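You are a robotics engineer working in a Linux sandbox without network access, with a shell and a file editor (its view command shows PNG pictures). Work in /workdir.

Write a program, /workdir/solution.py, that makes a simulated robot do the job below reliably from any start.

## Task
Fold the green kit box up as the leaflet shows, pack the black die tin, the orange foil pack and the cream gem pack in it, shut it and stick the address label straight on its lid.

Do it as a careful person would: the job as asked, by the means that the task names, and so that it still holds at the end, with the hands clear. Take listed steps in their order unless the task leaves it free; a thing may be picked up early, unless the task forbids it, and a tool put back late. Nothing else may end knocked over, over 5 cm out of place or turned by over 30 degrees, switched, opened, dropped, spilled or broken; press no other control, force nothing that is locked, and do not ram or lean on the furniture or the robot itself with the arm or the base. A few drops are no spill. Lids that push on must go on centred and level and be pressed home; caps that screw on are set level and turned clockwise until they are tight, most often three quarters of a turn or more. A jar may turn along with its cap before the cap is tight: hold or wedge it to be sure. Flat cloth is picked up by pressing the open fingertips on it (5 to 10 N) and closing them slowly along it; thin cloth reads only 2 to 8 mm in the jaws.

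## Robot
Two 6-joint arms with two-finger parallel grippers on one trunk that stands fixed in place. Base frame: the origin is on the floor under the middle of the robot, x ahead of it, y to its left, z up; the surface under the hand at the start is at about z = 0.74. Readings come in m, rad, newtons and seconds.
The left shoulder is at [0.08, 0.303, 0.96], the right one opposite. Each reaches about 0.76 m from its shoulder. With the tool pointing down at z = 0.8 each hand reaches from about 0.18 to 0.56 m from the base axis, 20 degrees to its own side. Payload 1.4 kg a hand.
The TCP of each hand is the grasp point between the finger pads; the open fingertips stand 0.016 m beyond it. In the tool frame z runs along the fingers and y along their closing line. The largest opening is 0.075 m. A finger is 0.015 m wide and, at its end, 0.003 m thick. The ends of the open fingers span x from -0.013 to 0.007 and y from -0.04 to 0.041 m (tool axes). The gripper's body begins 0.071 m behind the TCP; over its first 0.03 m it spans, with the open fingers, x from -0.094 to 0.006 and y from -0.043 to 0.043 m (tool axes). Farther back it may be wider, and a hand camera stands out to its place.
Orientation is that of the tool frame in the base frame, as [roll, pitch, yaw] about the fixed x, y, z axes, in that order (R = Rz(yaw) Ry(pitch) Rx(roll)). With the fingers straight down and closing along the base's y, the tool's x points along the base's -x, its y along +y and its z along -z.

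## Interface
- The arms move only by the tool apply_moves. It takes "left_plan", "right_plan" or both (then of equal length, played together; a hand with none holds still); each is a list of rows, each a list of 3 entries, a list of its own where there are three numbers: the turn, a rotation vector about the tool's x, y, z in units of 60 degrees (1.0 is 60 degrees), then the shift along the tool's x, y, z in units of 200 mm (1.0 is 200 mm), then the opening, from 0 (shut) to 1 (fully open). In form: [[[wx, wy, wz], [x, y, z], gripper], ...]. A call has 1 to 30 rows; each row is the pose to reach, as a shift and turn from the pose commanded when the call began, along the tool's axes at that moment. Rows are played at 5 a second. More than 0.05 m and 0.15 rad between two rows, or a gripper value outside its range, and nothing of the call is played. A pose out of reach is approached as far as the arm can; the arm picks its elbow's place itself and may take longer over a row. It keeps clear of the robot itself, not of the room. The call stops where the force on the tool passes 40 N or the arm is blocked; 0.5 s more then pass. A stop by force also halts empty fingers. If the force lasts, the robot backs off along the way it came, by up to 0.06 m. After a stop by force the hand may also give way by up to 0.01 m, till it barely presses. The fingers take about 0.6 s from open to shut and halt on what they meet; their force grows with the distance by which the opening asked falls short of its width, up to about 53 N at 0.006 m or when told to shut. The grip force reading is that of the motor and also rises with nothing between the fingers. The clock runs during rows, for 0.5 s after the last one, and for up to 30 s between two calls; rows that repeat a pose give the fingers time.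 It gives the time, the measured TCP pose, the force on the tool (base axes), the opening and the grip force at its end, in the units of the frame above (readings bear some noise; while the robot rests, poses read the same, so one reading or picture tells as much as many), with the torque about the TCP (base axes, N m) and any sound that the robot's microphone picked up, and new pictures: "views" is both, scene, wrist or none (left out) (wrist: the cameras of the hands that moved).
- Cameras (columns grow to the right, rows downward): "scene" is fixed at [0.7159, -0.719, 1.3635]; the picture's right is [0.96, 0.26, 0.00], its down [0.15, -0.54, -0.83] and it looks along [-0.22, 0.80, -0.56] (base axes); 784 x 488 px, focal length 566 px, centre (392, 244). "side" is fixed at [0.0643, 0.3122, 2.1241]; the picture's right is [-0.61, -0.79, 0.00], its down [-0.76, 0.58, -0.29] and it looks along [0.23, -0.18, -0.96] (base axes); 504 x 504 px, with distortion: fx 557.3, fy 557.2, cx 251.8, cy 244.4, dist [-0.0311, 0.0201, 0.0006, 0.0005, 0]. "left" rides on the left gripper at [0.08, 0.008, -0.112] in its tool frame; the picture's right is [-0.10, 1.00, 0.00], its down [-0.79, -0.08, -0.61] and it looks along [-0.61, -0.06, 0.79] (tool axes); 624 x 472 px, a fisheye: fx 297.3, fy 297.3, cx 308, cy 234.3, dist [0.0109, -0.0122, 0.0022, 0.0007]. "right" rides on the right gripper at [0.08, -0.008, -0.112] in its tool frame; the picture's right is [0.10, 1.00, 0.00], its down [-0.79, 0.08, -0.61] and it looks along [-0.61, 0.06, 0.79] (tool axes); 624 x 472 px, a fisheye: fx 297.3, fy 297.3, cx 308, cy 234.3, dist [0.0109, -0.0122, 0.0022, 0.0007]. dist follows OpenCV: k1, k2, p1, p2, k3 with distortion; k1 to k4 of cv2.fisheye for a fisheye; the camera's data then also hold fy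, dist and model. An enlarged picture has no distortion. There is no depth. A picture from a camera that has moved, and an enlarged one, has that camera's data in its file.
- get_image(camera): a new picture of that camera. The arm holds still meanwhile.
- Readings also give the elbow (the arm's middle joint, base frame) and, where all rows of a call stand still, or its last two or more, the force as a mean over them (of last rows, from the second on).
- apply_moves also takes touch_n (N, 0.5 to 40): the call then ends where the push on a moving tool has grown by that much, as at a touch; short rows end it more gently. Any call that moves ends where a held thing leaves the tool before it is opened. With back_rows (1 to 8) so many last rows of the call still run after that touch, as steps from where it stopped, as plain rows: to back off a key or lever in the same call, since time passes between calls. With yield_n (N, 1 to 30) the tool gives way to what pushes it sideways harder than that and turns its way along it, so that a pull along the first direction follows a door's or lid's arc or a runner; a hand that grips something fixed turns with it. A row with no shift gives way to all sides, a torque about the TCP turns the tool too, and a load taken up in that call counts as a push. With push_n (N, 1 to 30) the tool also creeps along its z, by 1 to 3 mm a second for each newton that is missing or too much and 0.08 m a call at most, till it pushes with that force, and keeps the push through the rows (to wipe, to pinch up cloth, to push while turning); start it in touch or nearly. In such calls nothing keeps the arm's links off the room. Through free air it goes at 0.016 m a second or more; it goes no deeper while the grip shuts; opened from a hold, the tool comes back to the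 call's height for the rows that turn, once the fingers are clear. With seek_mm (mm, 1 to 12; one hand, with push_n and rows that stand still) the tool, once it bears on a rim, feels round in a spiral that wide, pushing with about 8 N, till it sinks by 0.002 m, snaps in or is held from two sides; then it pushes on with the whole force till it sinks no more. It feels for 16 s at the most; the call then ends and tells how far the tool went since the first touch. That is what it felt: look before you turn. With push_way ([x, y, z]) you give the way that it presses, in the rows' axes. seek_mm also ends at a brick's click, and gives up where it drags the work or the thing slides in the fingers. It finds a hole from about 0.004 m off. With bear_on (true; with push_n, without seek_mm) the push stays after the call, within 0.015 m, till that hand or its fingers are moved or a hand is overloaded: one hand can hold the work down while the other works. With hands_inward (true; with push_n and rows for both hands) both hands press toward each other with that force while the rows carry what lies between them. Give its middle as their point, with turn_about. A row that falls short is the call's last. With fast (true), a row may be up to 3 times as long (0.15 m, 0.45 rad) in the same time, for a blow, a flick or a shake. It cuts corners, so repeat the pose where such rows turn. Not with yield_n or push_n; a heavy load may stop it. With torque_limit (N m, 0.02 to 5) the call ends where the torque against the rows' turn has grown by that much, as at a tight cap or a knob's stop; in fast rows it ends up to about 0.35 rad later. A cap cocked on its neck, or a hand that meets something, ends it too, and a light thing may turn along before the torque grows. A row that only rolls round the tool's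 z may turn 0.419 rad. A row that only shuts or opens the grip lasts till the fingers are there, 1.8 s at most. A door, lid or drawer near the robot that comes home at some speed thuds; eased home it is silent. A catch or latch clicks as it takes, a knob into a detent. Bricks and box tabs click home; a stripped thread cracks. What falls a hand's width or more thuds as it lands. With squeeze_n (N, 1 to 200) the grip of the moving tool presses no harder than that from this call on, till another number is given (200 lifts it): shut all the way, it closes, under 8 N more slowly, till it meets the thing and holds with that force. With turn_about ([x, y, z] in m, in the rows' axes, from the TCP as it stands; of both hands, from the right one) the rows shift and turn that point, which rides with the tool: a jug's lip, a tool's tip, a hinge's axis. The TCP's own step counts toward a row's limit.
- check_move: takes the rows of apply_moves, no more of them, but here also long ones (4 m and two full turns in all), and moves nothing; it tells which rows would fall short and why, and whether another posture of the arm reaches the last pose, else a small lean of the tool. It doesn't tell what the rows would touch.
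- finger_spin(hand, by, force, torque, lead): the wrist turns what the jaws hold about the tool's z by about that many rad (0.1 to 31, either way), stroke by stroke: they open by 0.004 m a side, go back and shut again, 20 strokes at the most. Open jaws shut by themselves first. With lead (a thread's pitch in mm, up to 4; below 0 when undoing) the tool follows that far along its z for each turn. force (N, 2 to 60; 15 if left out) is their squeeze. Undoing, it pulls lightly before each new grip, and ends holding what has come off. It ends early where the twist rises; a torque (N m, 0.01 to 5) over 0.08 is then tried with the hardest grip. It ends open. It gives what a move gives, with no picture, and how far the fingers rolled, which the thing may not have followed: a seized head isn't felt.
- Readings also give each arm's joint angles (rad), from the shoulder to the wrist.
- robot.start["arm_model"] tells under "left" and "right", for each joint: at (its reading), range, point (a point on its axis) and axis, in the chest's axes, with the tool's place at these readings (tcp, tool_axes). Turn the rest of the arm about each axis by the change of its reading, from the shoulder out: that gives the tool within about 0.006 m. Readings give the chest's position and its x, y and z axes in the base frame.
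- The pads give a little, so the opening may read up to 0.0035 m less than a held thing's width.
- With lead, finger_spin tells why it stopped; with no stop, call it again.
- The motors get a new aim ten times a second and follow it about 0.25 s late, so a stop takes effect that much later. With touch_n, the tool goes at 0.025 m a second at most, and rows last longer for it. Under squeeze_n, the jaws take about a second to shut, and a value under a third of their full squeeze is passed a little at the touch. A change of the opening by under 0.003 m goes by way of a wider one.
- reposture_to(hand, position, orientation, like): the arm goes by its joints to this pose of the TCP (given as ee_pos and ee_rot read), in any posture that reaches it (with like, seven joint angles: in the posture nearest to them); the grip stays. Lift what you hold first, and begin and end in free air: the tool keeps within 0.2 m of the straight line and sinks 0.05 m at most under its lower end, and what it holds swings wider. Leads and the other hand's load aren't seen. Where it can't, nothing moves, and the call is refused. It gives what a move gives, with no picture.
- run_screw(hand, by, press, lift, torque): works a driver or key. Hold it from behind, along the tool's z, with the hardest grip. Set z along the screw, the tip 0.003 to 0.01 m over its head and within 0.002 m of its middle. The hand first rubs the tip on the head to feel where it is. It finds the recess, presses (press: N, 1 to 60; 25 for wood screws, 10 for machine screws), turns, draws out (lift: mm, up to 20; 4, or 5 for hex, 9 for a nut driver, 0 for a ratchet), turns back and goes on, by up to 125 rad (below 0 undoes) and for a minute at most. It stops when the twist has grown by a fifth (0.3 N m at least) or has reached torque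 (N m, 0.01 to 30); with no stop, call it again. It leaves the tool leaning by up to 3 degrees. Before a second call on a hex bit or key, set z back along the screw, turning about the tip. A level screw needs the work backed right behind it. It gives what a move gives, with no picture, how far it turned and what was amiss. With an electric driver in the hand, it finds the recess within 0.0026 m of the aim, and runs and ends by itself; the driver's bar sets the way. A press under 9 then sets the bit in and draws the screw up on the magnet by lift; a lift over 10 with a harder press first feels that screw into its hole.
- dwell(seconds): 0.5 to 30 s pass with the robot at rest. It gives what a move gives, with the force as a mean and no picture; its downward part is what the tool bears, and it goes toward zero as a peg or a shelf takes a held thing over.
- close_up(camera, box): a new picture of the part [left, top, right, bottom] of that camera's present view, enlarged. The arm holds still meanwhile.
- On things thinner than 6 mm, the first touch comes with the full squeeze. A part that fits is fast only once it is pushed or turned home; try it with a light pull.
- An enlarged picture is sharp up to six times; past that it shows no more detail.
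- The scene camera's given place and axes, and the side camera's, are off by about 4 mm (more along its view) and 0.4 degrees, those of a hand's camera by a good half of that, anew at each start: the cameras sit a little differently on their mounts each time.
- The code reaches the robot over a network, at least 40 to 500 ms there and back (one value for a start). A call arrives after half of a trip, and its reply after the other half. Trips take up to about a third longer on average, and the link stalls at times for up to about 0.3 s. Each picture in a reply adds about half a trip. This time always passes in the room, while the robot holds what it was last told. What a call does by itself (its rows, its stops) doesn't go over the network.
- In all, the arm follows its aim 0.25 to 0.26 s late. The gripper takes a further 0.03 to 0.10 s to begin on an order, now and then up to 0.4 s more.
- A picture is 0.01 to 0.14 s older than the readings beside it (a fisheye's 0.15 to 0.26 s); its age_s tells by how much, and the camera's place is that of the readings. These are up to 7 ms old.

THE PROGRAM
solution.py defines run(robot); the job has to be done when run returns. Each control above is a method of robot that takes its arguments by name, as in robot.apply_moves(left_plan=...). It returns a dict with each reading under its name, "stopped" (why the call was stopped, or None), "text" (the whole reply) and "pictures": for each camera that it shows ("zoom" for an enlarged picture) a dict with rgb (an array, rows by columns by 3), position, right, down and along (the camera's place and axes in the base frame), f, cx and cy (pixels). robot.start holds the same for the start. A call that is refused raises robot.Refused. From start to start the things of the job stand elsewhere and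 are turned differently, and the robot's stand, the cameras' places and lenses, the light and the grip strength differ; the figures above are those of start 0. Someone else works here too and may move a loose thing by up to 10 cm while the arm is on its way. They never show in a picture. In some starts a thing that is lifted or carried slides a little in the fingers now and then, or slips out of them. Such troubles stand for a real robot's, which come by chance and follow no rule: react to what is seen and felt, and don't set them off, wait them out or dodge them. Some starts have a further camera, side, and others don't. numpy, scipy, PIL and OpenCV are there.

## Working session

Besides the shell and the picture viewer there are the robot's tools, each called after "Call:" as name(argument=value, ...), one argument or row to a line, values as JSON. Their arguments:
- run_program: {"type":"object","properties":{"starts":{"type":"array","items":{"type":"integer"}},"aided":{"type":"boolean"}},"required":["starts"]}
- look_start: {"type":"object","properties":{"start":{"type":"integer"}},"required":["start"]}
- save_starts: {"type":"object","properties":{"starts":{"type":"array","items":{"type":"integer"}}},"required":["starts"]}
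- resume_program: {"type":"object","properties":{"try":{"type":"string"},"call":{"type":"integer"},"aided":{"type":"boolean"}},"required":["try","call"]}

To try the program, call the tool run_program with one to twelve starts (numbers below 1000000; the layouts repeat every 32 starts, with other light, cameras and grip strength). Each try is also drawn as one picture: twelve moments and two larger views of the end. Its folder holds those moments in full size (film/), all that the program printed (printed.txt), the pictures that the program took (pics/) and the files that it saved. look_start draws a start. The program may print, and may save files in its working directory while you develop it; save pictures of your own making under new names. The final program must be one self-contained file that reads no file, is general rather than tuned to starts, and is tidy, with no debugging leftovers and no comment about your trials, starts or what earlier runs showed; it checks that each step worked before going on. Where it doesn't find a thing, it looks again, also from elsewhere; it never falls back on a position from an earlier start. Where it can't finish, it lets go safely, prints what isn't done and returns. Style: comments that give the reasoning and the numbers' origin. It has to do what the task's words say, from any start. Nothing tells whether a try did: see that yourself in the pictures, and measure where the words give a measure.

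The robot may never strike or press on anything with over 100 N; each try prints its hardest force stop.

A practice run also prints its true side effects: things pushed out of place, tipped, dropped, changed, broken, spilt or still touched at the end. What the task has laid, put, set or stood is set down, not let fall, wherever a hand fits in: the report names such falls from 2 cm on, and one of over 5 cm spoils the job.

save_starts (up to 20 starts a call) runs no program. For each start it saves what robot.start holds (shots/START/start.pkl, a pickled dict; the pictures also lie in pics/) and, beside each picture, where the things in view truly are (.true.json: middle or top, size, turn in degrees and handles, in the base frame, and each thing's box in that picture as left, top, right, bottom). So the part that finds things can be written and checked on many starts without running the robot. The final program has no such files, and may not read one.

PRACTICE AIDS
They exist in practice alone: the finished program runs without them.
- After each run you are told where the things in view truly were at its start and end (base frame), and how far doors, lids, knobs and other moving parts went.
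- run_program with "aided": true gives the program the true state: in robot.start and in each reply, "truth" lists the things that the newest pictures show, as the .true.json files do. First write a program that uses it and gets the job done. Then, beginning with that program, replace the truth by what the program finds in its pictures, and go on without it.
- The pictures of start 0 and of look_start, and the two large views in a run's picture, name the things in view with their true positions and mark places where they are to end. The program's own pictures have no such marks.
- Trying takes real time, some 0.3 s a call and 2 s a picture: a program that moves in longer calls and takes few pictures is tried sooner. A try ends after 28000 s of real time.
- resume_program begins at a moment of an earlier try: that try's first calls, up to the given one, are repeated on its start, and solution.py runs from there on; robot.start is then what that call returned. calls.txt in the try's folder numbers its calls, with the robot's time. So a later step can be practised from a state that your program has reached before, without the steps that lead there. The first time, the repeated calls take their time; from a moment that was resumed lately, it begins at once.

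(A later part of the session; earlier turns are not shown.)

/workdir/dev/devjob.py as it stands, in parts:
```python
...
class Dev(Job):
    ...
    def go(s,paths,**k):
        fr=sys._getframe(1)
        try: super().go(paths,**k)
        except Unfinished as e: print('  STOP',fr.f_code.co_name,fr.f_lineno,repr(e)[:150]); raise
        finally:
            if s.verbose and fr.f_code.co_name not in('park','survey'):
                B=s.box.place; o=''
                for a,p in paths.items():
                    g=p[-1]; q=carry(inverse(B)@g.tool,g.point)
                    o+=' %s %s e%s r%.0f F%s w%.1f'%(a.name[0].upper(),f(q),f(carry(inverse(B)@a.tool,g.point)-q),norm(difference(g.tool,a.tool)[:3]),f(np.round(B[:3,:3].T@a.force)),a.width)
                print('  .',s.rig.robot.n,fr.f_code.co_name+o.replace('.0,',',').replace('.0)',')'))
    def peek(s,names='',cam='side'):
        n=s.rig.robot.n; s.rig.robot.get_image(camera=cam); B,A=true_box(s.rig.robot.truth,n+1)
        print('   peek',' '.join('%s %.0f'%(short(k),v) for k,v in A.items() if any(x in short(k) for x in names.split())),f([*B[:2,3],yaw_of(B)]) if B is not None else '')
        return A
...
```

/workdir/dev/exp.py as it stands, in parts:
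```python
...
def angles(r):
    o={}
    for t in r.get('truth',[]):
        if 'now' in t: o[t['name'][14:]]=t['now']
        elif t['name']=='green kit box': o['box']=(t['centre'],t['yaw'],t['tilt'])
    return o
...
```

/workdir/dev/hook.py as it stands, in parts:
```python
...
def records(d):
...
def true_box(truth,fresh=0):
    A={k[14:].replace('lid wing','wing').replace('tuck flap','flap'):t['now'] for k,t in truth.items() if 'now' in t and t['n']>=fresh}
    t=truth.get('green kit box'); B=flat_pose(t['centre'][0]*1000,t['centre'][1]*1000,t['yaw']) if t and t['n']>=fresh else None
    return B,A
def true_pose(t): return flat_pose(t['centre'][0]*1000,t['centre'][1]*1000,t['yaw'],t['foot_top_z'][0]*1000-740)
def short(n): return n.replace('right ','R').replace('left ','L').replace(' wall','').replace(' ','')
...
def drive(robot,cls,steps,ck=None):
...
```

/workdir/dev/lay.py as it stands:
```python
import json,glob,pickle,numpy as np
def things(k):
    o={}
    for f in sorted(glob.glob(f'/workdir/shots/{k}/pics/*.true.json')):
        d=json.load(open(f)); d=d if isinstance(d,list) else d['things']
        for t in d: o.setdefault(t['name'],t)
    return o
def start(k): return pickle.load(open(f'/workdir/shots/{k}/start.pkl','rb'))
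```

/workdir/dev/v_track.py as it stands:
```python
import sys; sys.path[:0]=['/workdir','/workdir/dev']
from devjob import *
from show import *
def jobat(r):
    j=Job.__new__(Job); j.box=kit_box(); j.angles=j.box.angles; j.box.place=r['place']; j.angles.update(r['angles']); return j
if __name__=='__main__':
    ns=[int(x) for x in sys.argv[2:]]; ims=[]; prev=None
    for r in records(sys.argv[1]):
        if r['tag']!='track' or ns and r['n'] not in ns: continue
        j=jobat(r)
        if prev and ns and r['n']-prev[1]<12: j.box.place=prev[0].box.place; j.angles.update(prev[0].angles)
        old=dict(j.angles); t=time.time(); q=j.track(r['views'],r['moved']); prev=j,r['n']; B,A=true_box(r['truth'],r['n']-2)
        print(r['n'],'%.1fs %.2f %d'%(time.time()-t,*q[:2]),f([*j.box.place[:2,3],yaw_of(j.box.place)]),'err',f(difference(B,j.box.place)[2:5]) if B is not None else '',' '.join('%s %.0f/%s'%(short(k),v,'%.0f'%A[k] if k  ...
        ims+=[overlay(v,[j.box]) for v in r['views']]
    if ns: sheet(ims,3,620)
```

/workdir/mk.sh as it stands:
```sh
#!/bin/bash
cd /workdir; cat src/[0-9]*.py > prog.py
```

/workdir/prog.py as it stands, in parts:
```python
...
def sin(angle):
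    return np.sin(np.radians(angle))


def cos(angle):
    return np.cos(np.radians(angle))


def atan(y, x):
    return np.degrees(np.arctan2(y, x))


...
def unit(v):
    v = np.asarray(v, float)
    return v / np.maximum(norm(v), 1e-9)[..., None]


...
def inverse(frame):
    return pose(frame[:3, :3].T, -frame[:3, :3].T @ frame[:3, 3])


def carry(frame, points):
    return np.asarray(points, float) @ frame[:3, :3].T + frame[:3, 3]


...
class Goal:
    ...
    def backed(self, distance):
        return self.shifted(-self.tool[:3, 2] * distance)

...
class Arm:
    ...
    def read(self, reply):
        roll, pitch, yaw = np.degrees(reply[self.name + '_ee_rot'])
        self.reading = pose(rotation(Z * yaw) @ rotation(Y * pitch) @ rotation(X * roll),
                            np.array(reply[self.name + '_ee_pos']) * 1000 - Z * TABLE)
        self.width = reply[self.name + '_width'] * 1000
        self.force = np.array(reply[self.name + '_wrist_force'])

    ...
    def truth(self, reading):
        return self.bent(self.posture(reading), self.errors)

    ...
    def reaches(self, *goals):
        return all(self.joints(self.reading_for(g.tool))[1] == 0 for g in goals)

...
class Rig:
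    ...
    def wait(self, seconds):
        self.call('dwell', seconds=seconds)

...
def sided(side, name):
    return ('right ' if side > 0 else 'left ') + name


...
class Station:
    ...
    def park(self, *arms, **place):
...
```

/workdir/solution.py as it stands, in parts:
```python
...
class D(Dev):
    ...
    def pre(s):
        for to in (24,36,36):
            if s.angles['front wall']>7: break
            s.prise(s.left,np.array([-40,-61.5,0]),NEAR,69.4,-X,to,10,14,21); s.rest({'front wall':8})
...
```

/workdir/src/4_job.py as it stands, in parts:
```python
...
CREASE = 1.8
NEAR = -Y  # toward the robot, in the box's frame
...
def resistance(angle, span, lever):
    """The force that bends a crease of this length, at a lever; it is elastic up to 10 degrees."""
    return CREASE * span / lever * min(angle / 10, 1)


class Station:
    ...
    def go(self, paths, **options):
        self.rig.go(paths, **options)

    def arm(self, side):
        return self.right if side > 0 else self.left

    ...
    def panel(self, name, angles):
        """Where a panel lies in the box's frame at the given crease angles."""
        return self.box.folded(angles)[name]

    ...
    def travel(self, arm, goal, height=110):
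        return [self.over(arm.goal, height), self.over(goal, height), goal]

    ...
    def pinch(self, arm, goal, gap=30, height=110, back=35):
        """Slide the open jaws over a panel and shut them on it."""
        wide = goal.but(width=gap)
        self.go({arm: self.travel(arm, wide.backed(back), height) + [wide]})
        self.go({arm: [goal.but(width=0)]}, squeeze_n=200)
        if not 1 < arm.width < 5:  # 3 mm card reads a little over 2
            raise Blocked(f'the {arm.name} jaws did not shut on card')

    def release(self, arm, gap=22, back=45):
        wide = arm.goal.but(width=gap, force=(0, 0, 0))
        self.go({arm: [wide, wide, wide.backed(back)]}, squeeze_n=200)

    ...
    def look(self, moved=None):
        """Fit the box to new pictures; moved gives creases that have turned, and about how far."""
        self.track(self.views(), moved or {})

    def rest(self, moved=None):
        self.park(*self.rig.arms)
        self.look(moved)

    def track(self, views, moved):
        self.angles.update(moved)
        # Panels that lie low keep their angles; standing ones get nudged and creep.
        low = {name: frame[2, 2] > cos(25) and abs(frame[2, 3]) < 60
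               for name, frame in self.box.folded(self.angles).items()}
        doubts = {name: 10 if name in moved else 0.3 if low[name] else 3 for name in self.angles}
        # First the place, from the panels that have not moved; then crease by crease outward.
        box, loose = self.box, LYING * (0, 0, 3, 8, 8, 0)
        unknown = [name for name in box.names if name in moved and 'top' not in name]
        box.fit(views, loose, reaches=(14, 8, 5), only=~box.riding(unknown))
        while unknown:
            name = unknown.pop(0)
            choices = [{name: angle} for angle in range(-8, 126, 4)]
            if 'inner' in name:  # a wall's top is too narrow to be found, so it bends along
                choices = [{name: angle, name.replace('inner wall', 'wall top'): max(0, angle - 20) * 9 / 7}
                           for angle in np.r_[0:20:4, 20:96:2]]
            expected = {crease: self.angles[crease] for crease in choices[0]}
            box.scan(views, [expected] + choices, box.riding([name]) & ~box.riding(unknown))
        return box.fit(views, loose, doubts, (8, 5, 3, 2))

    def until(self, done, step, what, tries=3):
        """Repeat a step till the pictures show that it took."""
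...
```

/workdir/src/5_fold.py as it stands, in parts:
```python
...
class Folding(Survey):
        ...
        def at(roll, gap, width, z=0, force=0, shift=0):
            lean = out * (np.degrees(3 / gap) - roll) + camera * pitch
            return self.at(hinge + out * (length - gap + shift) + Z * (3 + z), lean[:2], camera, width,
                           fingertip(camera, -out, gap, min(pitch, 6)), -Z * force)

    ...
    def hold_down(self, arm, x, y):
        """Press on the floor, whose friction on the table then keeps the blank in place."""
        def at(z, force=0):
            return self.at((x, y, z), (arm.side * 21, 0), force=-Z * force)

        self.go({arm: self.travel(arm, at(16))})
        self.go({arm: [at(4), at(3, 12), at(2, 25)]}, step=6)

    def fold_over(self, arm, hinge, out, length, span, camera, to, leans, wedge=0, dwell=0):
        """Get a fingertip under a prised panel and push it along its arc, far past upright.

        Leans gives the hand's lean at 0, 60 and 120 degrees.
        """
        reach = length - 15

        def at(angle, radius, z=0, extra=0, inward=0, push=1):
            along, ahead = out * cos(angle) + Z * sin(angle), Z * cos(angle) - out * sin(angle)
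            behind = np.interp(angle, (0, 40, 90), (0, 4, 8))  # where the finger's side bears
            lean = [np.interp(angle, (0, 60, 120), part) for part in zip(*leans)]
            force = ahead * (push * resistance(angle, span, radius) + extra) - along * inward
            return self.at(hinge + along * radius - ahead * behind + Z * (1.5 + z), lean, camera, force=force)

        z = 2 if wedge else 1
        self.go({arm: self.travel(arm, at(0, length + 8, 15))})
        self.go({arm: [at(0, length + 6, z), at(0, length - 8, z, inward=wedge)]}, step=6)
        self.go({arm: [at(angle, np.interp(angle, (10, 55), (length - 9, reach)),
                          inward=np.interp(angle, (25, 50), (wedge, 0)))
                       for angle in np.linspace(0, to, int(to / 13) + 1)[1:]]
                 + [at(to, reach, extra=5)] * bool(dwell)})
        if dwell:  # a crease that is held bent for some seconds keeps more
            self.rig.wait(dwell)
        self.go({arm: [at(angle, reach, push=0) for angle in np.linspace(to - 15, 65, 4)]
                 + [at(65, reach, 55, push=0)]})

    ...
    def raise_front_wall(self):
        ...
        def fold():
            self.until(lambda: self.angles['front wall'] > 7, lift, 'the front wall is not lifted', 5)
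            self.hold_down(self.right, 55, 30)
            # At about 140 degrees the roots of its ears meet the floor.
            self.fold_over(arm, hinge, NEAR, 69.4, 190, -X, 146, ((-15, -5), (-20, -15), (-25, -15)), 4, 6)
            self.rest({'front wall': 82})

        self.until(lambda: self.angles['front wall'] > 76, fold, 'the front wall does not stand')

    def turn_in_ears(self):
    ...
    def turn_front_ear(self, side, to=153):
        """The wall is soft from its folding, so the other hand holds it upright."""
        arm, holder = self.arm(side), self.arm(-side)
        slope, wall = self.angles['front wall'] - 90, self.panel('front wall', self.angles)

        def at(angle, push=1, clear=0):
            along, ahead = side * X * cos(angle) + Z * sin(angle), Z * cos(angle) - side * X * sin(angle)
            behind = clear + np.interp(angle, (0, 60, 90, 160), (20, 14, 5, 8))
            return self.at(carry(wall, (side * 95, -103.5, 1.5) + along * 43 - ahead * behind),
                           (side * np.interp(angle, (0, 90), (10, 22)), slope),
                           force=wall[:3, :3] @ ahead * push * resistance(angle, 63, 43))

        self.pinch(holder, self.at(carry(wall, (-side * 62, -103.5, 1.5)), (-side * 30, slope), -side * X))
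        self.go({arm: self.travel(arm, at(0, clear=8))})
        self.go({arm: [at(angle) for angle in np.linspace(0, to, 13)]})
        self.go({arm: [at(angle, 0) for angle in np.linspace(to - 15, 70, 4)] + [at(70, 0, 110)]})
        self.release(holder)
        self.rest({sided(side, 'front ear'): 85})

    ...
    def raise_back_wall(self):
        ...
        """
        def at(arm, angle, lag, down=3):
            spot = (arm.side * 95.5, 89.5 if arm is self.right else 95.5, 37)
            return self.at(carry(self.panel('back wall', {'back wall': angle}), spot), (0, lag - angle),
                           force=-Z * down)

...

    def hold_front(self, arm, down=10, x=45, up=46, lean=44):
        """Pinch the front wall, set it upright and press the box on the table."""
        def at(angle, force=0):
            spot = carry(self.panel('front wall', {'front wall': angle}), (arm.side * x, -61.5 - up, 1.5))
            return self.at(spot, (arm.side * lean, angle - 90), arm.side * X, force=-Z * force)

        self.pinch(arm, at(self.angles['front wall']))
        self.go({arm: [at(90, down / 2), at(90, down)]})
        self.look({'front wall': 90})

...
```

View /tmp/a.png

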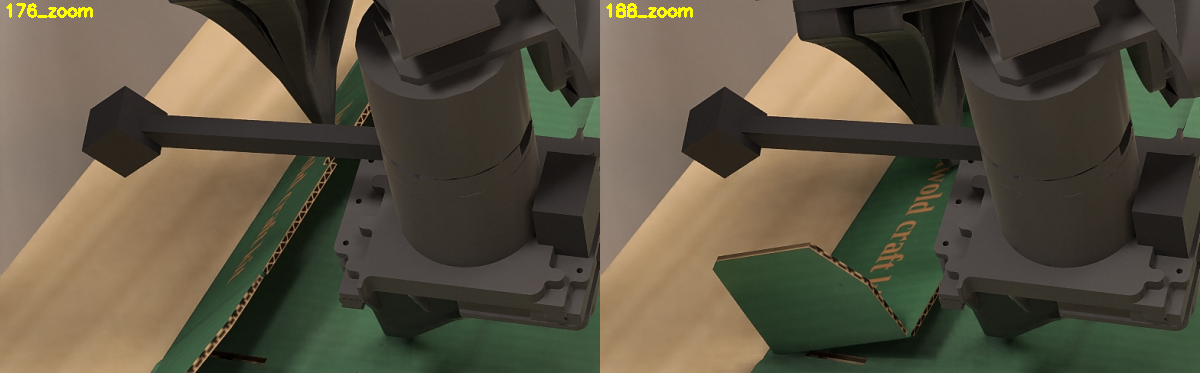

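```bash
cd /workdir
python - <<'E'
p='src/5_fold.py'; s=open(p).read()
s=s.replace("to, leans, wedge=0, dwell=0):","to, leans, wedge=0, firm=0):")
s=s.replace('''                       for angle in np.linspace(0, to, int(to / 13) + 1)[1:]]
                 + [at(to, reach, extra=5)] * bool(dwell)})
        if dwell:  # a crease that is held bent for some seconds keeps more
            self.rig.wait(dwell)
''','''                       for angle in np.linspace(0, to - firm, int(to / 13) + 1)[1:]]})
        if firm:  # a crease that is held bent for some seconds keeps more
            self.go({arm: [at(to, reach, extra=firm)]}, step=4)
            self.rig.wait(6)
''')
s=s.replace('''            # At about 140 degrees the roots of its ears meet the floor.
            self.fold_over(arm, hinge, NEAR, 69.4, 190, -X, 146, ((-15, -5), (-20, -15), (-25, -15)), 4, 6)
            self.rest({'front wall': 82})

        self.until(lambda: self.angles['front wall'] > 76, fold, 'the front wall does not stand')
''','''            # From 134 degrees on its ears meet the table and bend back, which takes 10 N more.
            self.fold_over(arm, hinge, NEAR, 69.4, 190, -X, next(aims), ((-15, -5), (-20, -15), (-25, -15)), 4, 10)
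            self.rest({'front wall': 86, 'left front ear': -10, 'right front ear': -10})

        # Under 84 degrees its ears would stand too high for the side walls to roll over them.
        aims = iter((157, 162, 167))
        self.until(lambda: self.angles['front wall'] > 84, fold, 'the front wall does not stand')
''')
s=s.replace('''        slope, wall = self.angles['front wall'] - 90, self.panel('front wall', self.angles)
''','''        slope, wall = self.angles['front wall'] - 90, self.panel('front wall', self.angles)
        start = min(0, self.angles[sided(side, 'front ear')])
''')
s=s.replace('''self.travel(arm, at(0, clear=8))})
        self.go({arm: [at(angle) for angle in np.linspace(0, to, 13)]})''','''self.travel(arm, at(start, 0, 8))})
        self.go({arm: [at(angle) for angle in np.linspace(0, to, 13)]})''')
a=s.index("        def at(arm, angle, lag, down=3):"); b=s.index("    def hold_front")
s=s[:a]+'''        def at(arm, angle, lag, down=0, ahead=0):
            spot = (arm.side * 95.5, 92 if arm is self.right else 95.5, 29 if arm is self.right else 33)
            return self.at(carry(self.panel('back wall', {'back wall': angle}), spot), (0, max(-45, lag - angle)),
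                           force=NEAR * ahead - Z * down)

        def take(arm, most, height):
            angle = self.angles['back wall']
            lag = next((lag for lag in np.arange(most, most - 24, -2)
                        if arm.reaches(at(arm, angle, lag), at(arm, angle, lag).backed(35))), most - 24)
            self.pinch(arm, at(arm, angle, lag), height=height)
            return lag

        def turn(arm, lag, start, to, ahead):
            # The pads alone would slip round; pushing down and ahead does part of the turning.
            self.go({arm: [at(arm, angle, lag, np.interp(angle, (20, 85), (3, 9)), ahead)
                           for angle in np.linspace(start, to, 8)[1:]]})
            self.look({'back wall': min(to, 88)})

        if self.angles['back wall'] < 30:
            self.hold_down(self.left, -42, 10)
            lag = take(self.right, self.angles['back wall'] + 6, 110)
            turn(self.right, lag, self.angles['back wall'], 42, 3)
        lag = take(self.left, 43, 140)
        if self.right.goal.force.any():
            self.release(self.right, back=60)
            self.go({self.right: [self.at((140, -10, 120), (10, -35)), self.at((220, -30, 110), (10, -20))]})
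        start, to = self.angles['back wall'], 88
        for _ in range(4):
            turn(self.left, lag, start, to, 1)
            if 86 < self.angles['back wall'] < 90.5:
                return
            start, to = to, to + np.clip(88.5 - self.angles['back wall'], -8, 12)

'''+s[b:]
open(p,'w').write(s)
p='src/4_job.py'; s=open(p).read()
s=s.replace("for angle in range(-8, 126, 4)]","for angle in range(-48 if 'ear' in name else -8, 126, 4)]")
s=s.replace("return CREASE * span / lever * min(angle / 10, 1)","return CREASE * span / lever * np.clip(angle / 10, 0, 1)")
open(p,'w').write(s)
E
./mk.sh; cat dev/v_clear.py; sed -n 1,200p dev/dry.py
```

```text
import sys; sys.path[:0]=['/workdir','/workdir/dev']
from dry import *
class D(Dry):
    worst={'front wall':77,'left front ear':74,'right front ear':74,'left back ear':74,'right back ear':74}
    def look(s,moved=None):
        s.angles.update({k:(s.worst.get(k,v) if v<86 else v) if v>60 else v for k,v in (moved or {}).items()})
for name,skip in dict(prise=('inner','top','outer','back','front'),fold_over=('back ear','front wall'),turn_front_ear=('front',),raise_back_wall=('back','lid','wing','flap'),roll_wall=('inner','top','outer'),squeeze_wall=('inner','top','outer'),hold_front=('front wall',),seat_wall=('inner','top','outer'),square_front=('front wall',),fold_flap=('lid','flap'),fold_wing=('wing','front wall'),tuck_lid=('lid','flap','wing')).items():
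    def wrapm(name=name,skip=skip):
        def m(s,*a,**k):
            old=s.skip; s.skip=skip; r=getattr(Dry,name)(s,*a,**k); s.skip=old; return r
        return m
    setattr(D,name,wrapm())
j=D(390,0); j.skip=()
for st in 'prise_sides,raise_front_wall,turn_in_ears,lock_right,lock_left,fold_flap'.split(','): getattr(j,st)(); print(st,j.report())
j.fold_wing(-1); j.fold_wing(1); print(j.report()); j.tuck_lid(); print(j.report())
for xy in ((410,100),(410,-110),(370,100)):
    j=D(*xy); j.angles.update(j.worst); j.raise_back_wall(); print(xy,j.report())
"""dry runs: reach, shelf, arm-arm gap, clearance to box and feeder"""
from hook import *
import lay
from scipy.ndimage import distance_transform_edt
_T=np.array([[-12,61,22,13],[-23,93,-4,10],[-1,64,-48,12],[-61,54,-49,9],[-97,31,-87,15],[-18,37,-100,11],[-43,11,-116,9],[-53,12,-188,58],[20,18,-113,8],[23,2,-167,12],[136,13,-126,0],[90,0,-126,15],[0,0,0,15],[0,30,-20,15]],float)
_T=np.vstack([_T,_T*[1,-1,1,1]])
def gballs(a):
    T=_T.copy(); f=np.abs(T[:,1])>50; T[f,1]-=np.sign(T[f,1])*(75-a.width)/2
    F,P,A=a.chain(a.joints(a.reading)[0]); w=[P[2]+(P[3]-P[2])*u for u in (.7,.85,1)]+[(P[3]+carry(F,WRIST))/2]
    return np.vstack([carry(F,T[:,:3]),w]),np.r_[_T[:,3],45,70,68,43]
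def gap(l,r):
    a,q=gballs(l); b,_=gballs(r); return (np.linalg.norm(a[:,None]-b,axis=-1)-q[:,None]-q).min()
CL={}
def cloud(w):
    w=int(round(w/2)*2)
    if w in CL: return CL[w]
    P={'tip':[],'finger':[],'body':[],'cam':[]}
    for z in np.arange(16,-70,-4.):
        xg=np.interp(-z,[-16,10,27,40,52],[-6.5,-28,-45,-60,-94]); t=np.interp(-z,[-16,12,30,46,50],[2.5,6.5,12,21,30])
        for x in np.linspace(xg,6,int((6-xg)/4)+2):
            for y in (w/2,w/2+t/2,w/2+t): P['tip' if z>-14 else 'finger']+=[(x,y,z),(x,-y,z)]
    def block(k,x,y,z):
        g=np.stack(np.meshgrid(*[np.linspace(a,b,int(abs(b-a)/5)+2) for a,b in (x,y,z)]),-1).reshape(-1,3)
        P[k]+=list(g[((g==g.min(0))|(g==g.max(0))).any(1)])
    block('body',(-94,6),(-45,45),(-88,-71)); block('body',(-94,-70),(-16,16),(-106,-88)); block('body',(-72,-16),(-27,27),(-200,-88)); block('cam',(78,107),(-25,25),(-142,-108)); block('cam',(0,80),(-8,8),(-135,-120))
    CL[w]={k:np.array(v) for k,v in P.items()}; return CL[w]
def hand(a):
    o={k:carry(a.reading,v) for k,v in cloud(a.width).items()}
    F,P,A=a.chain(a.joints(a.reading)[0]); c=P[4]; ax=A[4]; u=A[3]; v=np.cross(ax,u); t=np.linspace(0,6.28,24)[:,None]; ring=np.cos(t)*u+np.sin(t)*v
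    out=[c+ax*d+ring*30 for d in np.linspace(35,97,8)]+[c+ax*97+ring*15]; e=unit(P[2]-P[3]); v=np.cross(e,u)
    out+=[P[3]+e*d+(np.cos(t)*u+np.sin(t)*v)*34 for d in np.arange(-35,250,10)]
    o['arm']=np.vstack(out); return o
_B=kit_box(); GR={n:distance_transform_edt(_B.owner!=i) if 0 else distance_transform_edt(np.pad(_B.owner,40,constant_values=-1)!=i) for i,n in enumerate(_B.names)}
def clearance(a,box,skip=()):
    out={}; F=dict(zip(box.names,box.frames()))
    for k,P in hand(a).items():
        if k!='tip': out[k,'table']=P[:,2].min()
        for n,M in F.items():
            if any(b in n for b in skip) or (k=='tip' and M[2,2]>.99 and M[2,3]<5): continue
            q=carry(inverse(M),P); q=q[np.abs(q[:,2]-1.5)<15]
            if len(q):
                G=GR[n]; c=q[:,:2]-box.corner+40.5; d=G[np.clip(c[:,1],0,G.shape[0]-1).astype(int),np.clip(c[:,0],0,G.shape[1]-1).astype(int)]
                out[k,n]=np.hypot(d,np.maximum(0,np.abs(q[:,2]-1.5)-1.5)).min()
    return out
class FakeRobot:
    Refused=KeyError; n=0
    def __init__(s): s.start=lay.start(5)
class Dry(Job):
    feeder=None; skip=None
    def __init__(s,x,y,yaw=-90):
        super().__init__(FakeRobot()); s.box.place=flat_pose(x,y,yaw); s.target=np.array([x,y,0]); s.issues={}; s.rig.play=s.play; s.rig.sync=lambda a:0; s.rig.wait=lambda t:0
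        for a in s.rig.arms: a.goal=s.aside(a); a.reading=a.command=a.goal.tool; a.width=0
    def note(s,kind,v,worse=min):
        k=(s.where,kind); s.issues[k]=worse(s.issues.get(k,v),v)
    def go(s,paths,**k):
        f=sys._getframe(1)
        while f.f_code.co_name in('pinch','release','park','rest'): f=f.f_back
        s.where=f'{f.f_code.co_name}:{f.f_lineno-f.f_code.co_firstlineno}'; s.shut=k.get('squeeze_n')
        try: super().go(paths,**k)
        except Blocked as e:
            s.note('BLOCKED '+str(e)[4:9],0)
            for a,p in paths.items(): a.goal=p[-1].but(width=p[-1].width or 0); a.reading=a.command=a.goal.tool
        for a in paths: a.width=max(a.width,2.3)
    def play(s,rows,options):
        s.rig.clicks+=2
        for leg,goals,commands in rows:
            for a,g in goals.items():
                a.goal,a.command,a.width=g,commands[a],g.width; a.reading=a.command_for(g.but(force=(0,0,0)))
                lean=norm(difference(g.tool,a.reading)[:3])
                if lean>2.5: s.note('lean '+a.name[0],round(lean),max)
                H=hand(a); P=np.vstack(list(H.values())[:4]); P=P[(P[:,2]>70)&(P[:,2]<190)&(abs(P[:,1])<260)]
                if len(P) and P[:,0].min()<165: s.note('shelf '+a.name[0],round(P[:,0].min()))
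                if s.feeder is not None:
                    q=carry(inverse(s.feeder),np.vstack(list(H.values()))); d=norm(np.maximum(0,np.c_[abs(q[:,:2])-FEEDER[:2]/2,q[:,2]-75])).min()
                    if d<8: s.note('feeder',round(d))
                if s.skip is not None:
                    for (k,n),v in clearance(a,s.box,s.skip).items():
                        if v<4: s.note(f'{a.name[0]} {k}/{short(n)}',round(v))
            g=gap(s.left,s.right)
            if g<12: s.note('gap',round(g))
        return None,None
    def look(s,moved=None): s.angles.update(moved or {})
    def report(s):
        o={}
        for (w,k),v in s.issues.items(): o.setdefault(w,[]).append(f'{k} {v}')
        s.issues={}; return '; '.join(w+' '+','.join(v) for w,v in o.items())
if __name__=='__main__':
    steps=sys.argv[1].split(',')
    for xy in sys.argv[2:]:
        j=Dry(*map(float,xy.split(',')))
        for st in steps: getattr(j,st)()
        print(xy,'=>',j.report())
```

```bash
cd /workdir && sed -i "s/'front wall':77/'front wall':85/" dev/v_clear.py && timeout 500 python dev/v_clear.py 2>&1 | cut -c1-900
```

```text
prise_sides 
raise_front_wall 
turn_in_ears 
lock_right lift_wall:14 r tip/Rinner 0; lift_wall:15 r tip/Rinner 0; roll_wall:11 r tip/Rfrontear 0,r finger/Rfrontear 0; squeeze_wall:5 r tip/Rfrontear 0,r finger/Rfrontear 0; squeeze_wall:6 r tip/Rfrontear 2,r finger/Rfrontear 0; squeeze_wall:7 r tip/Rfrontear 0,r finger/Rfrontear 0; square_front:6 r tip/Rinner 0,r finger/Rinner 0; square_front:7 r finger/Rinner 0; seat_wall:5 gap 11; seat_wall:8 gap 9; lock_wall:15 r tip/Rinner 0,r finger/Rinner 1,gap 7; lock_wall:16 l tip/Lbackear 0,l finger/Lbackear 4
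lock_left lift_wall:14 l tip/Linner 0; lift_wall:15 l tip/Linner 1; roll_wall:11 l tip/Lfrontear 0,l finger/Lfrontear 0; squeeze_wall:5 l tip/Lfrontear 0,l finger/Lfrontear 0; squeeze_wall:6 l tip/Lfrontear 0,l finger/Lfrontear 0; squeeze_wall:7 l tip/Lfrontear 0,l finger/Lfrontear 0; seat_wall:5 gap 10; lock_wall:15 l tip/Linner 0,l finger/Linner 1
fold_flap fold_flap:14 l body/Lwing 2,l tip/Lwing 0,l finger/Lwing 0; fold_flap:15 l tip/Lwing 0,l finger/Lwing 0,l body/Lwing 2; fold_flap:22 l body/Lwing 2

tuck_lid:25 l tip/Lwalltop 0,l tip/Linner 2,l tip/Louter 2; tuck_lid:29 l tip/Louter 2,l tip/Lwalltop 0,l tip/Linner 1,gap 8; tuck_lid:32 l tip/Louter 2,l tip/Lwalltop 0,l tip/Linner 1
(410, 100) take:4 lean r 3
(410, -110) take:4 lean l 3
(370, 100) 
```

```bash
cd /workdir && cat > solution.py <<'E'
import sys; sys.path[:0]=['/workdir','/workdir/dev']
from devjob import *
class D(Dev):
    def go(s,paths,**k):
        n=sys._getframe(1).f_code.co_name; k['_frame']=sys._getframe(1)
        super().go(paths,**k)
        if n in('roll_wall','squeeze_wall'):
            x='R' if s.right in paths else 'L'; s.peek(f'front back {x}outer {x}walltop {x}inner')
def run(robot): drive(robot,D,['raise_front_wall','turn_in_ears','lock_right','lock_left'],'/workdir/runs/062_start0/pre.pkl')
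E
sed -i "s/fr=sys._getframe(1)/fr=k.pop('_frame',None) or sys._getframe(1)/" dev/devjob.py
```

```text
(no output)
```

Call:
resume_program(
  try="runs/062_start0",
  call=140,
  aided=true,
)

```text
start 0: the program ran to its end; ended at 338 s after 62 calls; force stops 0; side effects: kit box right back ear is still touched; picture: runs/063_start0/film.png
truly, at the start (base frame, m): green kit box middle [0.503, 0.025, 0.741], turned 60.0 degrees; black die tin middle [0.539, 0.431, 0.757], turned -96.0 degrees; green kit box inside top [0.5, 0.027, 0.743], turned 60.0 degrees; orange foil pack middle [0.446, 0.447, 0.758], turned -100.0 degrees; cream gem pack middle [0.357, 0.462, 0.757], turned -103.0 degrees; address label middle [0.499, -0.299, 0.815], turned -83.0 degrees; green kit box right lid wing middle [0.393, 0.217, 0.741], turned to 0.0 degrees (shut 90.0, open 0.0); kit goods board middle [0.446, 0.447, 0.744], turned -100.0 degrees; green kit box tuck flap middle [0.259, 0.164, 0.741], turned to -0.0 degrees (shut 90.0, open 0.0); green kit box right back ear middle [0.482, 0.178, 0.741], turned to 0.0 degrees (shut 90.0, open 0.0); green kit box lid middle [0.338, 0.119, 0.741], turned to 0.0 degrees (shut 90.0, open 0.0); label feeder middle [0.537, -0.294, 0.777], turned -83.0 degrees; green kit box left inner wall middle [0.4, -0.156, 0.741], turned to 0.0 degrees (shut 90.0, open 0.0); green kit box back wall middle [0.419, 0.072, 0.741], turned to -0.0 degrees (shut 90.0, open 0.0); green kit box left wall top middle [0.418, -0.124, 0.741], turned to 0.0 degrees (shut 90.0, open 0.0); green kit box right inner wall middle [0.606, 0.205, 0.741], turned to 0.0 degrees (shut 90.0, open 0.0)
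truly, at the end (base frame, m): green kit box middle [0.395, 0.103, 0.741], turned -89.0 degrees; black die tin middle [0.539, 0.431, 0.757], turned -96.0 degrees; green kit box inside top [0.399, 0.103, 0.743], turned -89.0 degrees; orange foil pack middle [0.446, 0.447, 0.758], turned -100.0 degrees; cream gem pack middle [0.357, 0.462, 0.757], turned -103.0 degrees; address label middle [0.499, -0.299, 0.815], turned -83.0 degrees; green kit box right back ear middle [0.469, 0.009, 0.783], turned to 89.0 degrees (shut 90.0, open 0.0); green kit box left back ear middle [0.467, 0.212, 0.781], turned to 62.2 degrees (shut 90.0, open 0.0); green kit box right outer wall middle [0.398, -0.03, 0.742], turned to 0.1 degrees (shut 90.0, open 0.0); green kit box right front ear middle [0.359, 0.003, 0.778], turned to 79.8 degrees (shut 90.0, open 0.0); green kit box left lid wing middle [0.559, 0.219, 0.818], turned to 0.6 degrees (shut 90.0, open 0.0); green kit box left outer wall middle [0.393, 0.236, 0.742], turned to 0.7 degrees (shut 90.0, open 0.0); green kit box back wall middle [0.485, 0.105, 0.762], turned to 36.0 degrees (shut 90.0, open 0.0); green kit box right wall top middle [0.398, -0.068, 0.742], turned to -0.5 degrees (shut 90.0, open 0.0); green kit box left front ear middle [0.356, 0.2, 0.778], turned to 85.0 degrees (shut 90.0, open 0.0); green kit box right lid wing middle [0.563, -0.007, 0.818], turned to 0.4 degrees (shut 90.0, open 0.0)
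truly, parts that move: green kit box right lid wing turns from 90 (shut) to 0 (open) degrees: 0 at the start, 0 to 0.4 on the way, 0.4 at the end; green kit box tuck flap turns from 90 (shut) to 0 (open) degrees: -0 at the start, -0 to -0 on the way, -0 at the end; green kit box right back ear turns from 90 (shut) to 0 (open) degrees: 0 at the start, 0 to 152 on the way, 89 at the end; green kit box lid turns from 90 (shut) to 0 (open) degrees: 0 at the start, 0 to 0 on the way, -0 at the end; green kit box left inner wall turns from 90 (shut) to 0 (open) degrees: 0 at the start, 0 to 14 on the way, 14 at the end; green kit box back wall turns from 90 (shut) to 0 (open) degrees: -0 at the start, -0.1 to 36 on the way, 36 at the end; green kit box left wall top turns from 90 (shut) to 0 (open) degrees: 0 at the start, -0.6 to 0 on the way, -0.5 at the end; green kit box right inner wall turns from 90 (shut) to 0 (open) degrees: 0 at the start, 0 to 14.4 on the way, 14.4 at the end
```

```bash
cd /workdir && cut -c1-220 runs/063_start0/log.txt | grep -v "pinch\|release"; tail -5 runs/063_start0/log.txt | cut -c1-250
```

```text
  . 141 hold_down R (55,30,16) e(0.8,1.2,1.5) r0 F(0,-0,2) w0.0
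  . 142 hold_down R (55,30,2) e(5.8,-2.9,-4.6) r2 F(1,-0,23) w0.0
  . 143 fold_over L (-40,-139,16) e(1.4,-2.4,1) r0 F(0,-0,2) w0.0
  . 144 fold_over L (-40,-123,3.5) e(-1.6,-6.2,-0.7) r1 F(-1,-8,2) w0.0
  . 145 fold_over L (-40,-20,38) e(-2.6,-7.2,-2.9) r1 F(-1,-7,6) w0.0
  . 146 fold_over L (-40,-15,30) e(-3.5,-7.8,-2.1) r2 F(-2,-8,18) w0.0
  . 148 fold_over L (-40,-90,103) e(0.2,-0.9,0.1) r0 F(-1,-0,-3) w0.0
 look 152 0.77 784 (388,90,-90) err (-1.4,14,-1.9) front 84/? Rfrontear -11/-13 Lfrontear -12/-13
== raise_front_wall call 152 t 248
  . 155 turn_front_ear L (-132,-101,40) e(1.2,-0.7,0.7) r0 F(1,1,2) w0.0
  . 156 turn_front_ear L (-60,-39,46) e(0.1,-5.1,-0.4) r1 F(0,4,-2) w0.0
  . 157 turn_front_ear L (-223,-67,43) e(-1.9,0.2,0) r1 F(0,3,-1) w0.0
 look 162 0.71 810 (392,88,-91) err (-1.3,16,-1.6) Lfrontear 85/85
  . 165 turn_front_ear R (131,-102,40) e(-1,-0.5,-0.1) r0 F(1,0,2) w0.0
  . 166 turn_front_ear R (60,-40,46) e(0.3,-4,1.2) r1 F(-1,4,-1) w0.0
  . 167 turn_front_ear R (223,-67,43) e(1.2,-0.1,-0.6) r1 F(0,4,-2) w0.0
 look 172 0.73 872 (394,90,-90) err (-1.3,14,-2.1) Rfrontear 80/80
  . 173 hold_down L (-42,28,16) e(-0.6,0.2,1.4) r0 F(0,-0,2) w0.0
  . 174 hold_down L (-42,28,2) e(-4.1,-1,-2.4) r1 F(-3,-1,22) w0.0
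  . 175 fold_over R (160,90,16) e(0.7,0.7,1.9) r1 F(1,-4,1) w0.0
  . 176 fold_over R (144,90,2.5) e(2.8,-0.8,-0.9) r0 F(3,-3,3) w0.0
  . 177 fold_over R (56,90,21) e(-1.2,0.5,-0.3) r0 F(4,-8,1) w0.0
  . 178 fold_over R (118,90,92) e(-0.4,0.4,-3.8) r1 F(2,-2,-3) w0.0
 look 182 0.76 973 (394,90,-90) err (-1.3,15,-2.2) Rbackear 77/77
  . 183 hold_down R (42,28,16) e(-0.3,-0.2,1.1) r0 F(-1,1,1) w0.0
  . 184 hold_down R (42,28,2) e(5.1,-3.5,-5.2) r2 F(0,1,22) w0.0
  . 185 fold_over L (-160,90,16) e(-0.3,0.7,2.6) r0 F(-0,0,2) w0.0
  . 186 fold_over L (-144,90,2.5) e(-2.7,-1.1,-1.6) r1 F(-3,4,-1) w0.0
  . 187 fold_over L (-56,90,21) e(-0.5,-1.2,1) r0 F(-1,-0,3) w0.0
  . 188 fold_over L (-118,90,92) e(-1.4,-0.9,-3.4) r1 F(-0,-1,-2) w0.0
 look 192 0.75 1044 (394,89,-90) err (-1.3,14,-2.4) Lbackear 77/77
== turn_in_ears call 192 t 323
  . 193 hold_down L (-42,10,16) e(-1.4,0.2,1.6) r1 F(-0,-1,2) w0.0
  . 194 hold_down L (-42,10,2) e(-3.8,-2.3,-2.4) r1 F(-2,-1,23) w0.0
  . 197 turn R (95,66,42) e(7,-14,-14) r4 F(-3,5,0) w2.0
 look 200 0.70 654 (394,87,-91) err (-1.9,16,-1.2) back 37/36 Rbackear 77/89 Lbackear 77/67
== failed call 202 t 338
 look 200 0.70 654 (394,87,-91) err (-1.9,16,-1.2) back 37/36 Rbackear 77/89 Lbackear 77/67
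  . 201 pinch L (-95,70,47) e(1.6,-1.7,2.6) r0 F(0,-1,2) w29.6
  . 202 pinch L (-95,70,47) e(1,-2.9,1.3) r0 F(1,2,0) w0.0
FAILED Blocked('the left jaws did not shut on card') ['lock_right:1374', 'raise_back_wall:1258', 'take:1245', 'pinch:849']
== failed call 202 t 338
```

```bash
cd /workdir && python dev/v_track.py runs/063_start0 200
```

```text
200 0.5s 0.70 654 (394,87,-91) err (-1.9,16,-1.2) back 37/36 Rbackear 77/89 Lbackear 77/67
```

View /tmp/a.png

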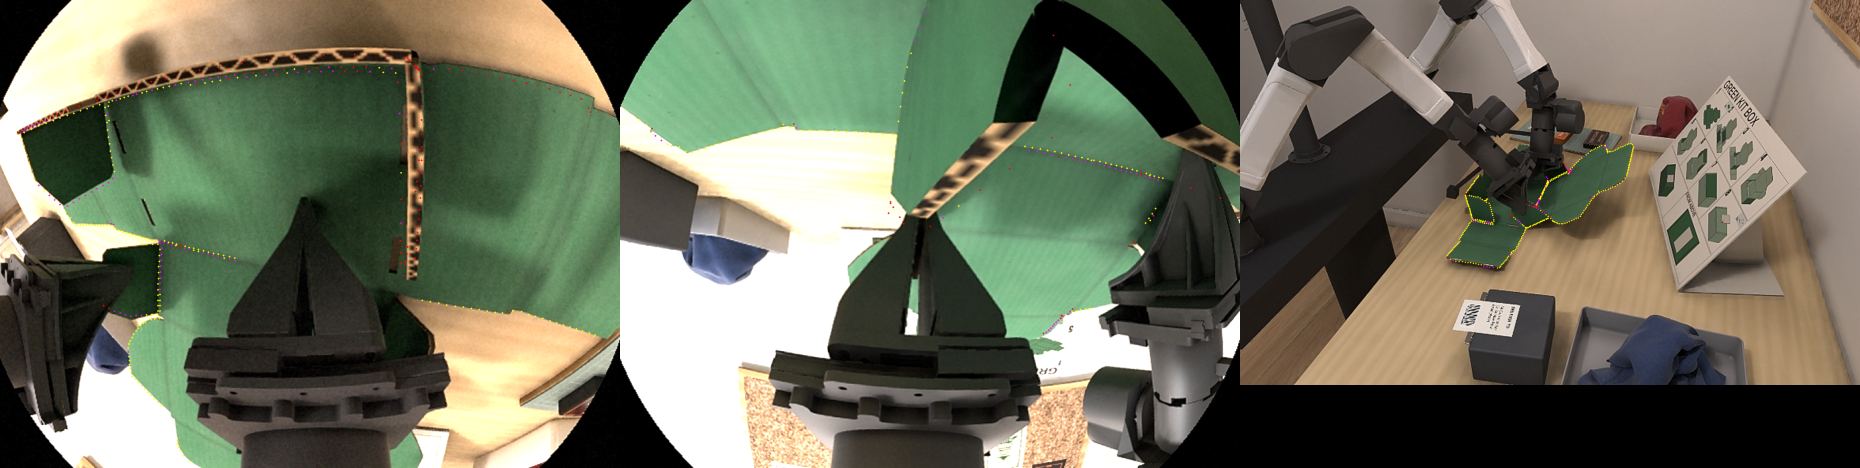

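```bash
cd /workdir && python - <<'E'
import sys; sys.path[:0]=['/workdir','/workdir/dev']
from devjob import *
for d in ('059','063'):
  for r in records(f'runs/{d}_start0'):
    T=r['truth']; B,A=true_box(T)
    if r['n'] in(122,152,162,172,182,192,200):
        o=''
        for k,t in T.items():
            if 'front' in k and t['n']>r['n']-3: o+=f" {short(k[14:])} {t['now']} {carry(inverse(B),np.array(t['centre'])*1000-Z*740)}"
        print(d,r['n'],round(r['angles']['front wall'],1),o)
print(T['green kit box left front ear'])
E
```

```text
059 122 -0.3  Lfrontear 0.3 [-123.1  -94.7    2. ] Rfrontear 0.4 [122.2 -95.5   2. ]
063 152 15.3  Lfrontear -12.6 [-122.2  -69.9   34. ] Rfrontear -12.6 [121.8 -69.1  34. ]
063 162 84.4  Lfrontear 85.1 [-97. -38.  37.] Rfrontear -12.6 [123. -70.  34.]
063 172 84.1  Lfrontear 85.0 [-97.7 -38.3  38. ] Rfrontear 79.9 [ 99.4 -37.7  38. ]
063 182 83.0  Lfrontear 85.0 [-96.7 -38.3  38. ] Rfrontear 79.9 [100.4 -37.8  38. ]
063 192 82.9  Lfrontear 85.0 [-97.7 -38.3  38. ] Rfrontear 79.9 [ 99.4 -37.7  38. ]
063 200 82.9  Lfrontear 85.0 [-97.7 -37.3  38. ] front 83.6 [ -0.1 -65.   36. ] Rfrontear 79.8 [ 99.4 -37.7  38. ]
{'name': 'green kit box left front ear', 'centre': [0.356, 0.2, 0.778], 'handles': [[0.378, 0.202, 0.776]], 'moves': 'turns', 'axis': [0.11, 0.0, -0.99], 'pivot': [0.328, 0.197, 0.777], 'now': 85.0, 'shut_open': [90.0, 0.0], 'n': 200}
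```

```bash
cd /workdir && python - <<'E'
p='dev/hook.py'; s=open(p).read()
s=s.replace("    return B,A\ndef true_pose","""    for w,sg in(('front',-1),('back',1)):
        for k in('left','right'):
            e=truth.get(f'green kit box {k} {w} ear')
            if e and e['n']>=fresh and w+' wall' not in A and B is not None and 'axis' in e:
                a=B[:3,:3].T@e['axis']; A[w+' wall']=(atan(a[2],sg*a[1])+20)%180-20
    return B,A
def true_pose""")
open(p,'w').write(s)
p='src/5_fold.py'; s=open(p).read()
s=s.replace("iter((157, 162, 167))","iter((160, 164, 168))").replace("self.angles['front wall'] > 84, fold","self.angles['front wall'] > 83, fold").replace("Under 84","Under 83")
a=s.index("        def at(arm, angle, lag, down=0, ahead=0):"); b=s.index("    def hold_front")
s=s[:a]+'''        def at(arm, angle, lag, ear=90, ahead=0, down=0):
            wall, up = self.panel('back wall', {'back wall': angle}), 28 if arm is self.right else 32
            spot = carry(wall, (arm.side * (95 + up * cos(ear)), 94, 1.5 + up * sin(ear)))
            return self.at(spot, (0, max(-45, lag - angle)),
                           force=unit(np.cross(X, spot - Y * 61.5)) * ahead - Z * down)

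        def take(arm, most, height):
            angle, ear = self.angles['back wall'], self.angles[sided(arm.side, 'back ear')]
            lag = next((lag for lag in np.arange(most, most - 24, -2)
                        if arm.reaches(at(arm, angle, lag), at(arm, angle, lag).backed(35))), most - 24)
            self.pinch(arm, at(arm, angle, lag, (ear + 90) / 2), 38, height)
            return lag

        def turn(arm, lag, start, to):
            # The pads alone would slip round, so a push along the arc does part of the turning.
            self.go({arm: [at(arm, angle, lag, 90, 2, np.interp(angle, (50, 85), (1, 7)))
                           for angle in np.linspace(start, to, 8)]})

        if self.angles['back wall'] < 30:
            self.hold_down(self.left, -36, -38)
            turn(self.right, take(self.right, self.angles['back wall'] + 6, 110), self.angles['back wall'], 45)
            self.park(self.left)
            self.look({'back wall': 42, 'left back ear': 80})
        lag = take(self.left, 43, 140)
        if self.right.goal.force.any():
            self.release(self.right, back=60)
            self.go({self.right: [self.at((140, -10, 120), (10, -35)), self.at((220, -30, 110), (10, -20))]})
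        start, to = self.angles['back wall'], 88
        for _ in range(4):
            turn(self.left, lag, start, to)
            self.angles['left back ear'] = 90
            self.look({'back wall': 88})
            if 85.5 < self.angles['back wall'] < 90.5:
                return
            start, to = to, to + np.clip(88 - self.angles['back wall'], -8, 12)

'''+s[b:]
open(p,'w').write(s)
E
./mk.sh; timeout 500 python dev/v_clear.py 2>&1 | grep -o "\(hold_down\|take\|turn\|raise_back_wall\):[^;]*"
```

```text
hold_down:6 l body/Lfrontear 0
hold_down:6 l body/Lfrontear 0
turn:2 r cam/front 3
hold_down:6 l body/Lfrontear 0
take:4 lean l 4
hold_down:6 l body/Lfrontear 0
```

Call:
resume_program(
  try="runs/062_start0",
  call=140,
  aided=true,
)

```text
start 0: the program ran to its end; ended at 380 s after 99 calls; force stops 0; side effects: kit box left back ear is still touched; picture: runs/064_start0/film.png
truly, at the start (base frame, m): green kit box middle [0.503, 0.025, 0.741], turned 60.0 degrees; black die tin middle [0.539, 0.431, 0.757], turned -96.0 degrees; green kit box inside top [0.5, 0.027, 0.743], turned 60.0 degrees; orange foil pack middle [0.446, 0.447, 0.758], turned -100.0 degrees; cream gem pack middle [0.357, 0.462, 0.757], turned -103.0 degrees; address label middle [0.499, -0.299, 0.815], turned -83.0 degrees; green kit box right lid wing middle [0.393, 0.217, 0.741], turned to 0.0 degrees (shut 90.0, open 0.0); kit goods board middle [0.446, 0.447, 0.744], turned -100.0 degrees; green kit box tuck flap middle [0.259, 0.164, 0.741], turned to -0.0 degrees (shut 90.0, open 0.0); green kit box right back ear middle [0.482, 0.178, 0.741], turned to 0.0 degrees (shut 90.0, open 0.0); green kit box lid middle [0.338, 0.119, 0.741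], turned to 0.0 degrees (shut 90.0, open 0.0); label feeder middle [0.537, -0.294, 0.777], turned -83.0 degrees; green kit box left inner wall middle [0.4, -0.156, 0.741], turned to 0.0 degrees (shut 90.0, open 0.0); green kit box back wall middle [0.419, 0.072, 0.741], turned to -0.0 degrees (shut 90.0, open 0.0); green kit box left wall top middle [0.418, -0.124, 0.741], turned to 0.0 degrees (shut 90.0, open 0.0); green kit box right inner wall middle [0.606, 0.205, 0.741], turned to 0.0 degrees (shut 90.0, open 0.0)
truly, at the end (base frame, m): green kit box middle [0.392, 0.103, 0.741], turned -91.0 degrees; black die tin middle [0.539, 0.431, 0.757], turned -96.0 degrees; green kit box inside top [0.396, 0.103, 0.743], turned -91.0 degrees; orange foil pack middle [0.446, 0.447, 0.758], turned -100.0 degrees; cream gem pack middle [0.357, 0.462, 0.757], turned -103.0 degrees; address label middle [0.499, -0.299, 0.815], turned -83.0 degrees; green kit box left back ear middle [0.429, 0.197, 0.776], turned to 90.9 degrees (shut 90.0, open 0.0); green kit box left front ear middle [0.357, 0.201, 0.776], turned to 84.0 degrees (shut 90.0, open 0.0); green kit box left outer wall middle [0.394, 0.236, 0.742], turned to 0.6 degrees (shut 90.0, open 0.0); green kit box left wall top middle [0.394, 0.274, 0.742], turned to -0.5 degrees (shut 90.0, open 0.0); green kit box left lid wing middle [0.462, 0.215, 0.871], turned to 0.6 degrees (shut 90.0, open 0.0); green kit box back wall middle [0.456, 0.102, 0.776], turned to 86.8 degrees (shut 90.0, open 0.0); green kit box left inner wall middle [0.395, 0.31, 0.75], turned to 13.9 degrees (shut 90.0, open 0.0); green kit box front wall middle [0.329, 0.104, 0.776], turned to 86.8 degrees (shut 90.0, open 0.0); green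 kit box right inner wall middle [0.39, -0.101, 0.765], turned to 17.2 degrees (shut 90.0, open 0.0); green kit box lid middle [0.461, 0.102, 0.87], turned to -0.0 degrees (shut 90.0, open 0.0)
truly, parts that move: green kit box right lid wing turns from 90 (shut) to 0 (open) degrees: 0 at the start, 0 to 0.4 on the way, 0.4 at the end; green kit box tuck flap turns from 90 (shut) to 0 (open) degrees: -0 at the start, -0 to -0 on the way, -0 at the end; green kit box right back ear turns from 90 (shut) to 0 (open) degrees: 0 at the start, 0 to 150.9 on the way, 76.8 at the end; green kit box lid turns from 90 (shut) to 0 (open) degrees: 0 at the start, 0 to 0 on the way, -0 at the end; green kit box left inner wall turns from 90 (shut) to 0 (open) degrees: 0 at the start, 0 to 14 on the way, 13.9 at the end; green kit box back wall turns from 90 (shut) to 0 (open) degrees: -0 at the start, -0.1 to 86.8 on the way, 86.8 at the end; green kit box left wall top turns from 90 (shut) to 0 (open) degrees: 0 at the start, -0.6 to 0 on the way, -0.5 at the end; green kit box right inner wall turns from 90 (shut) to 0 (open) degrees: 0 at the start, 0 to 18.8 on the way, 17.2 at the end
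```

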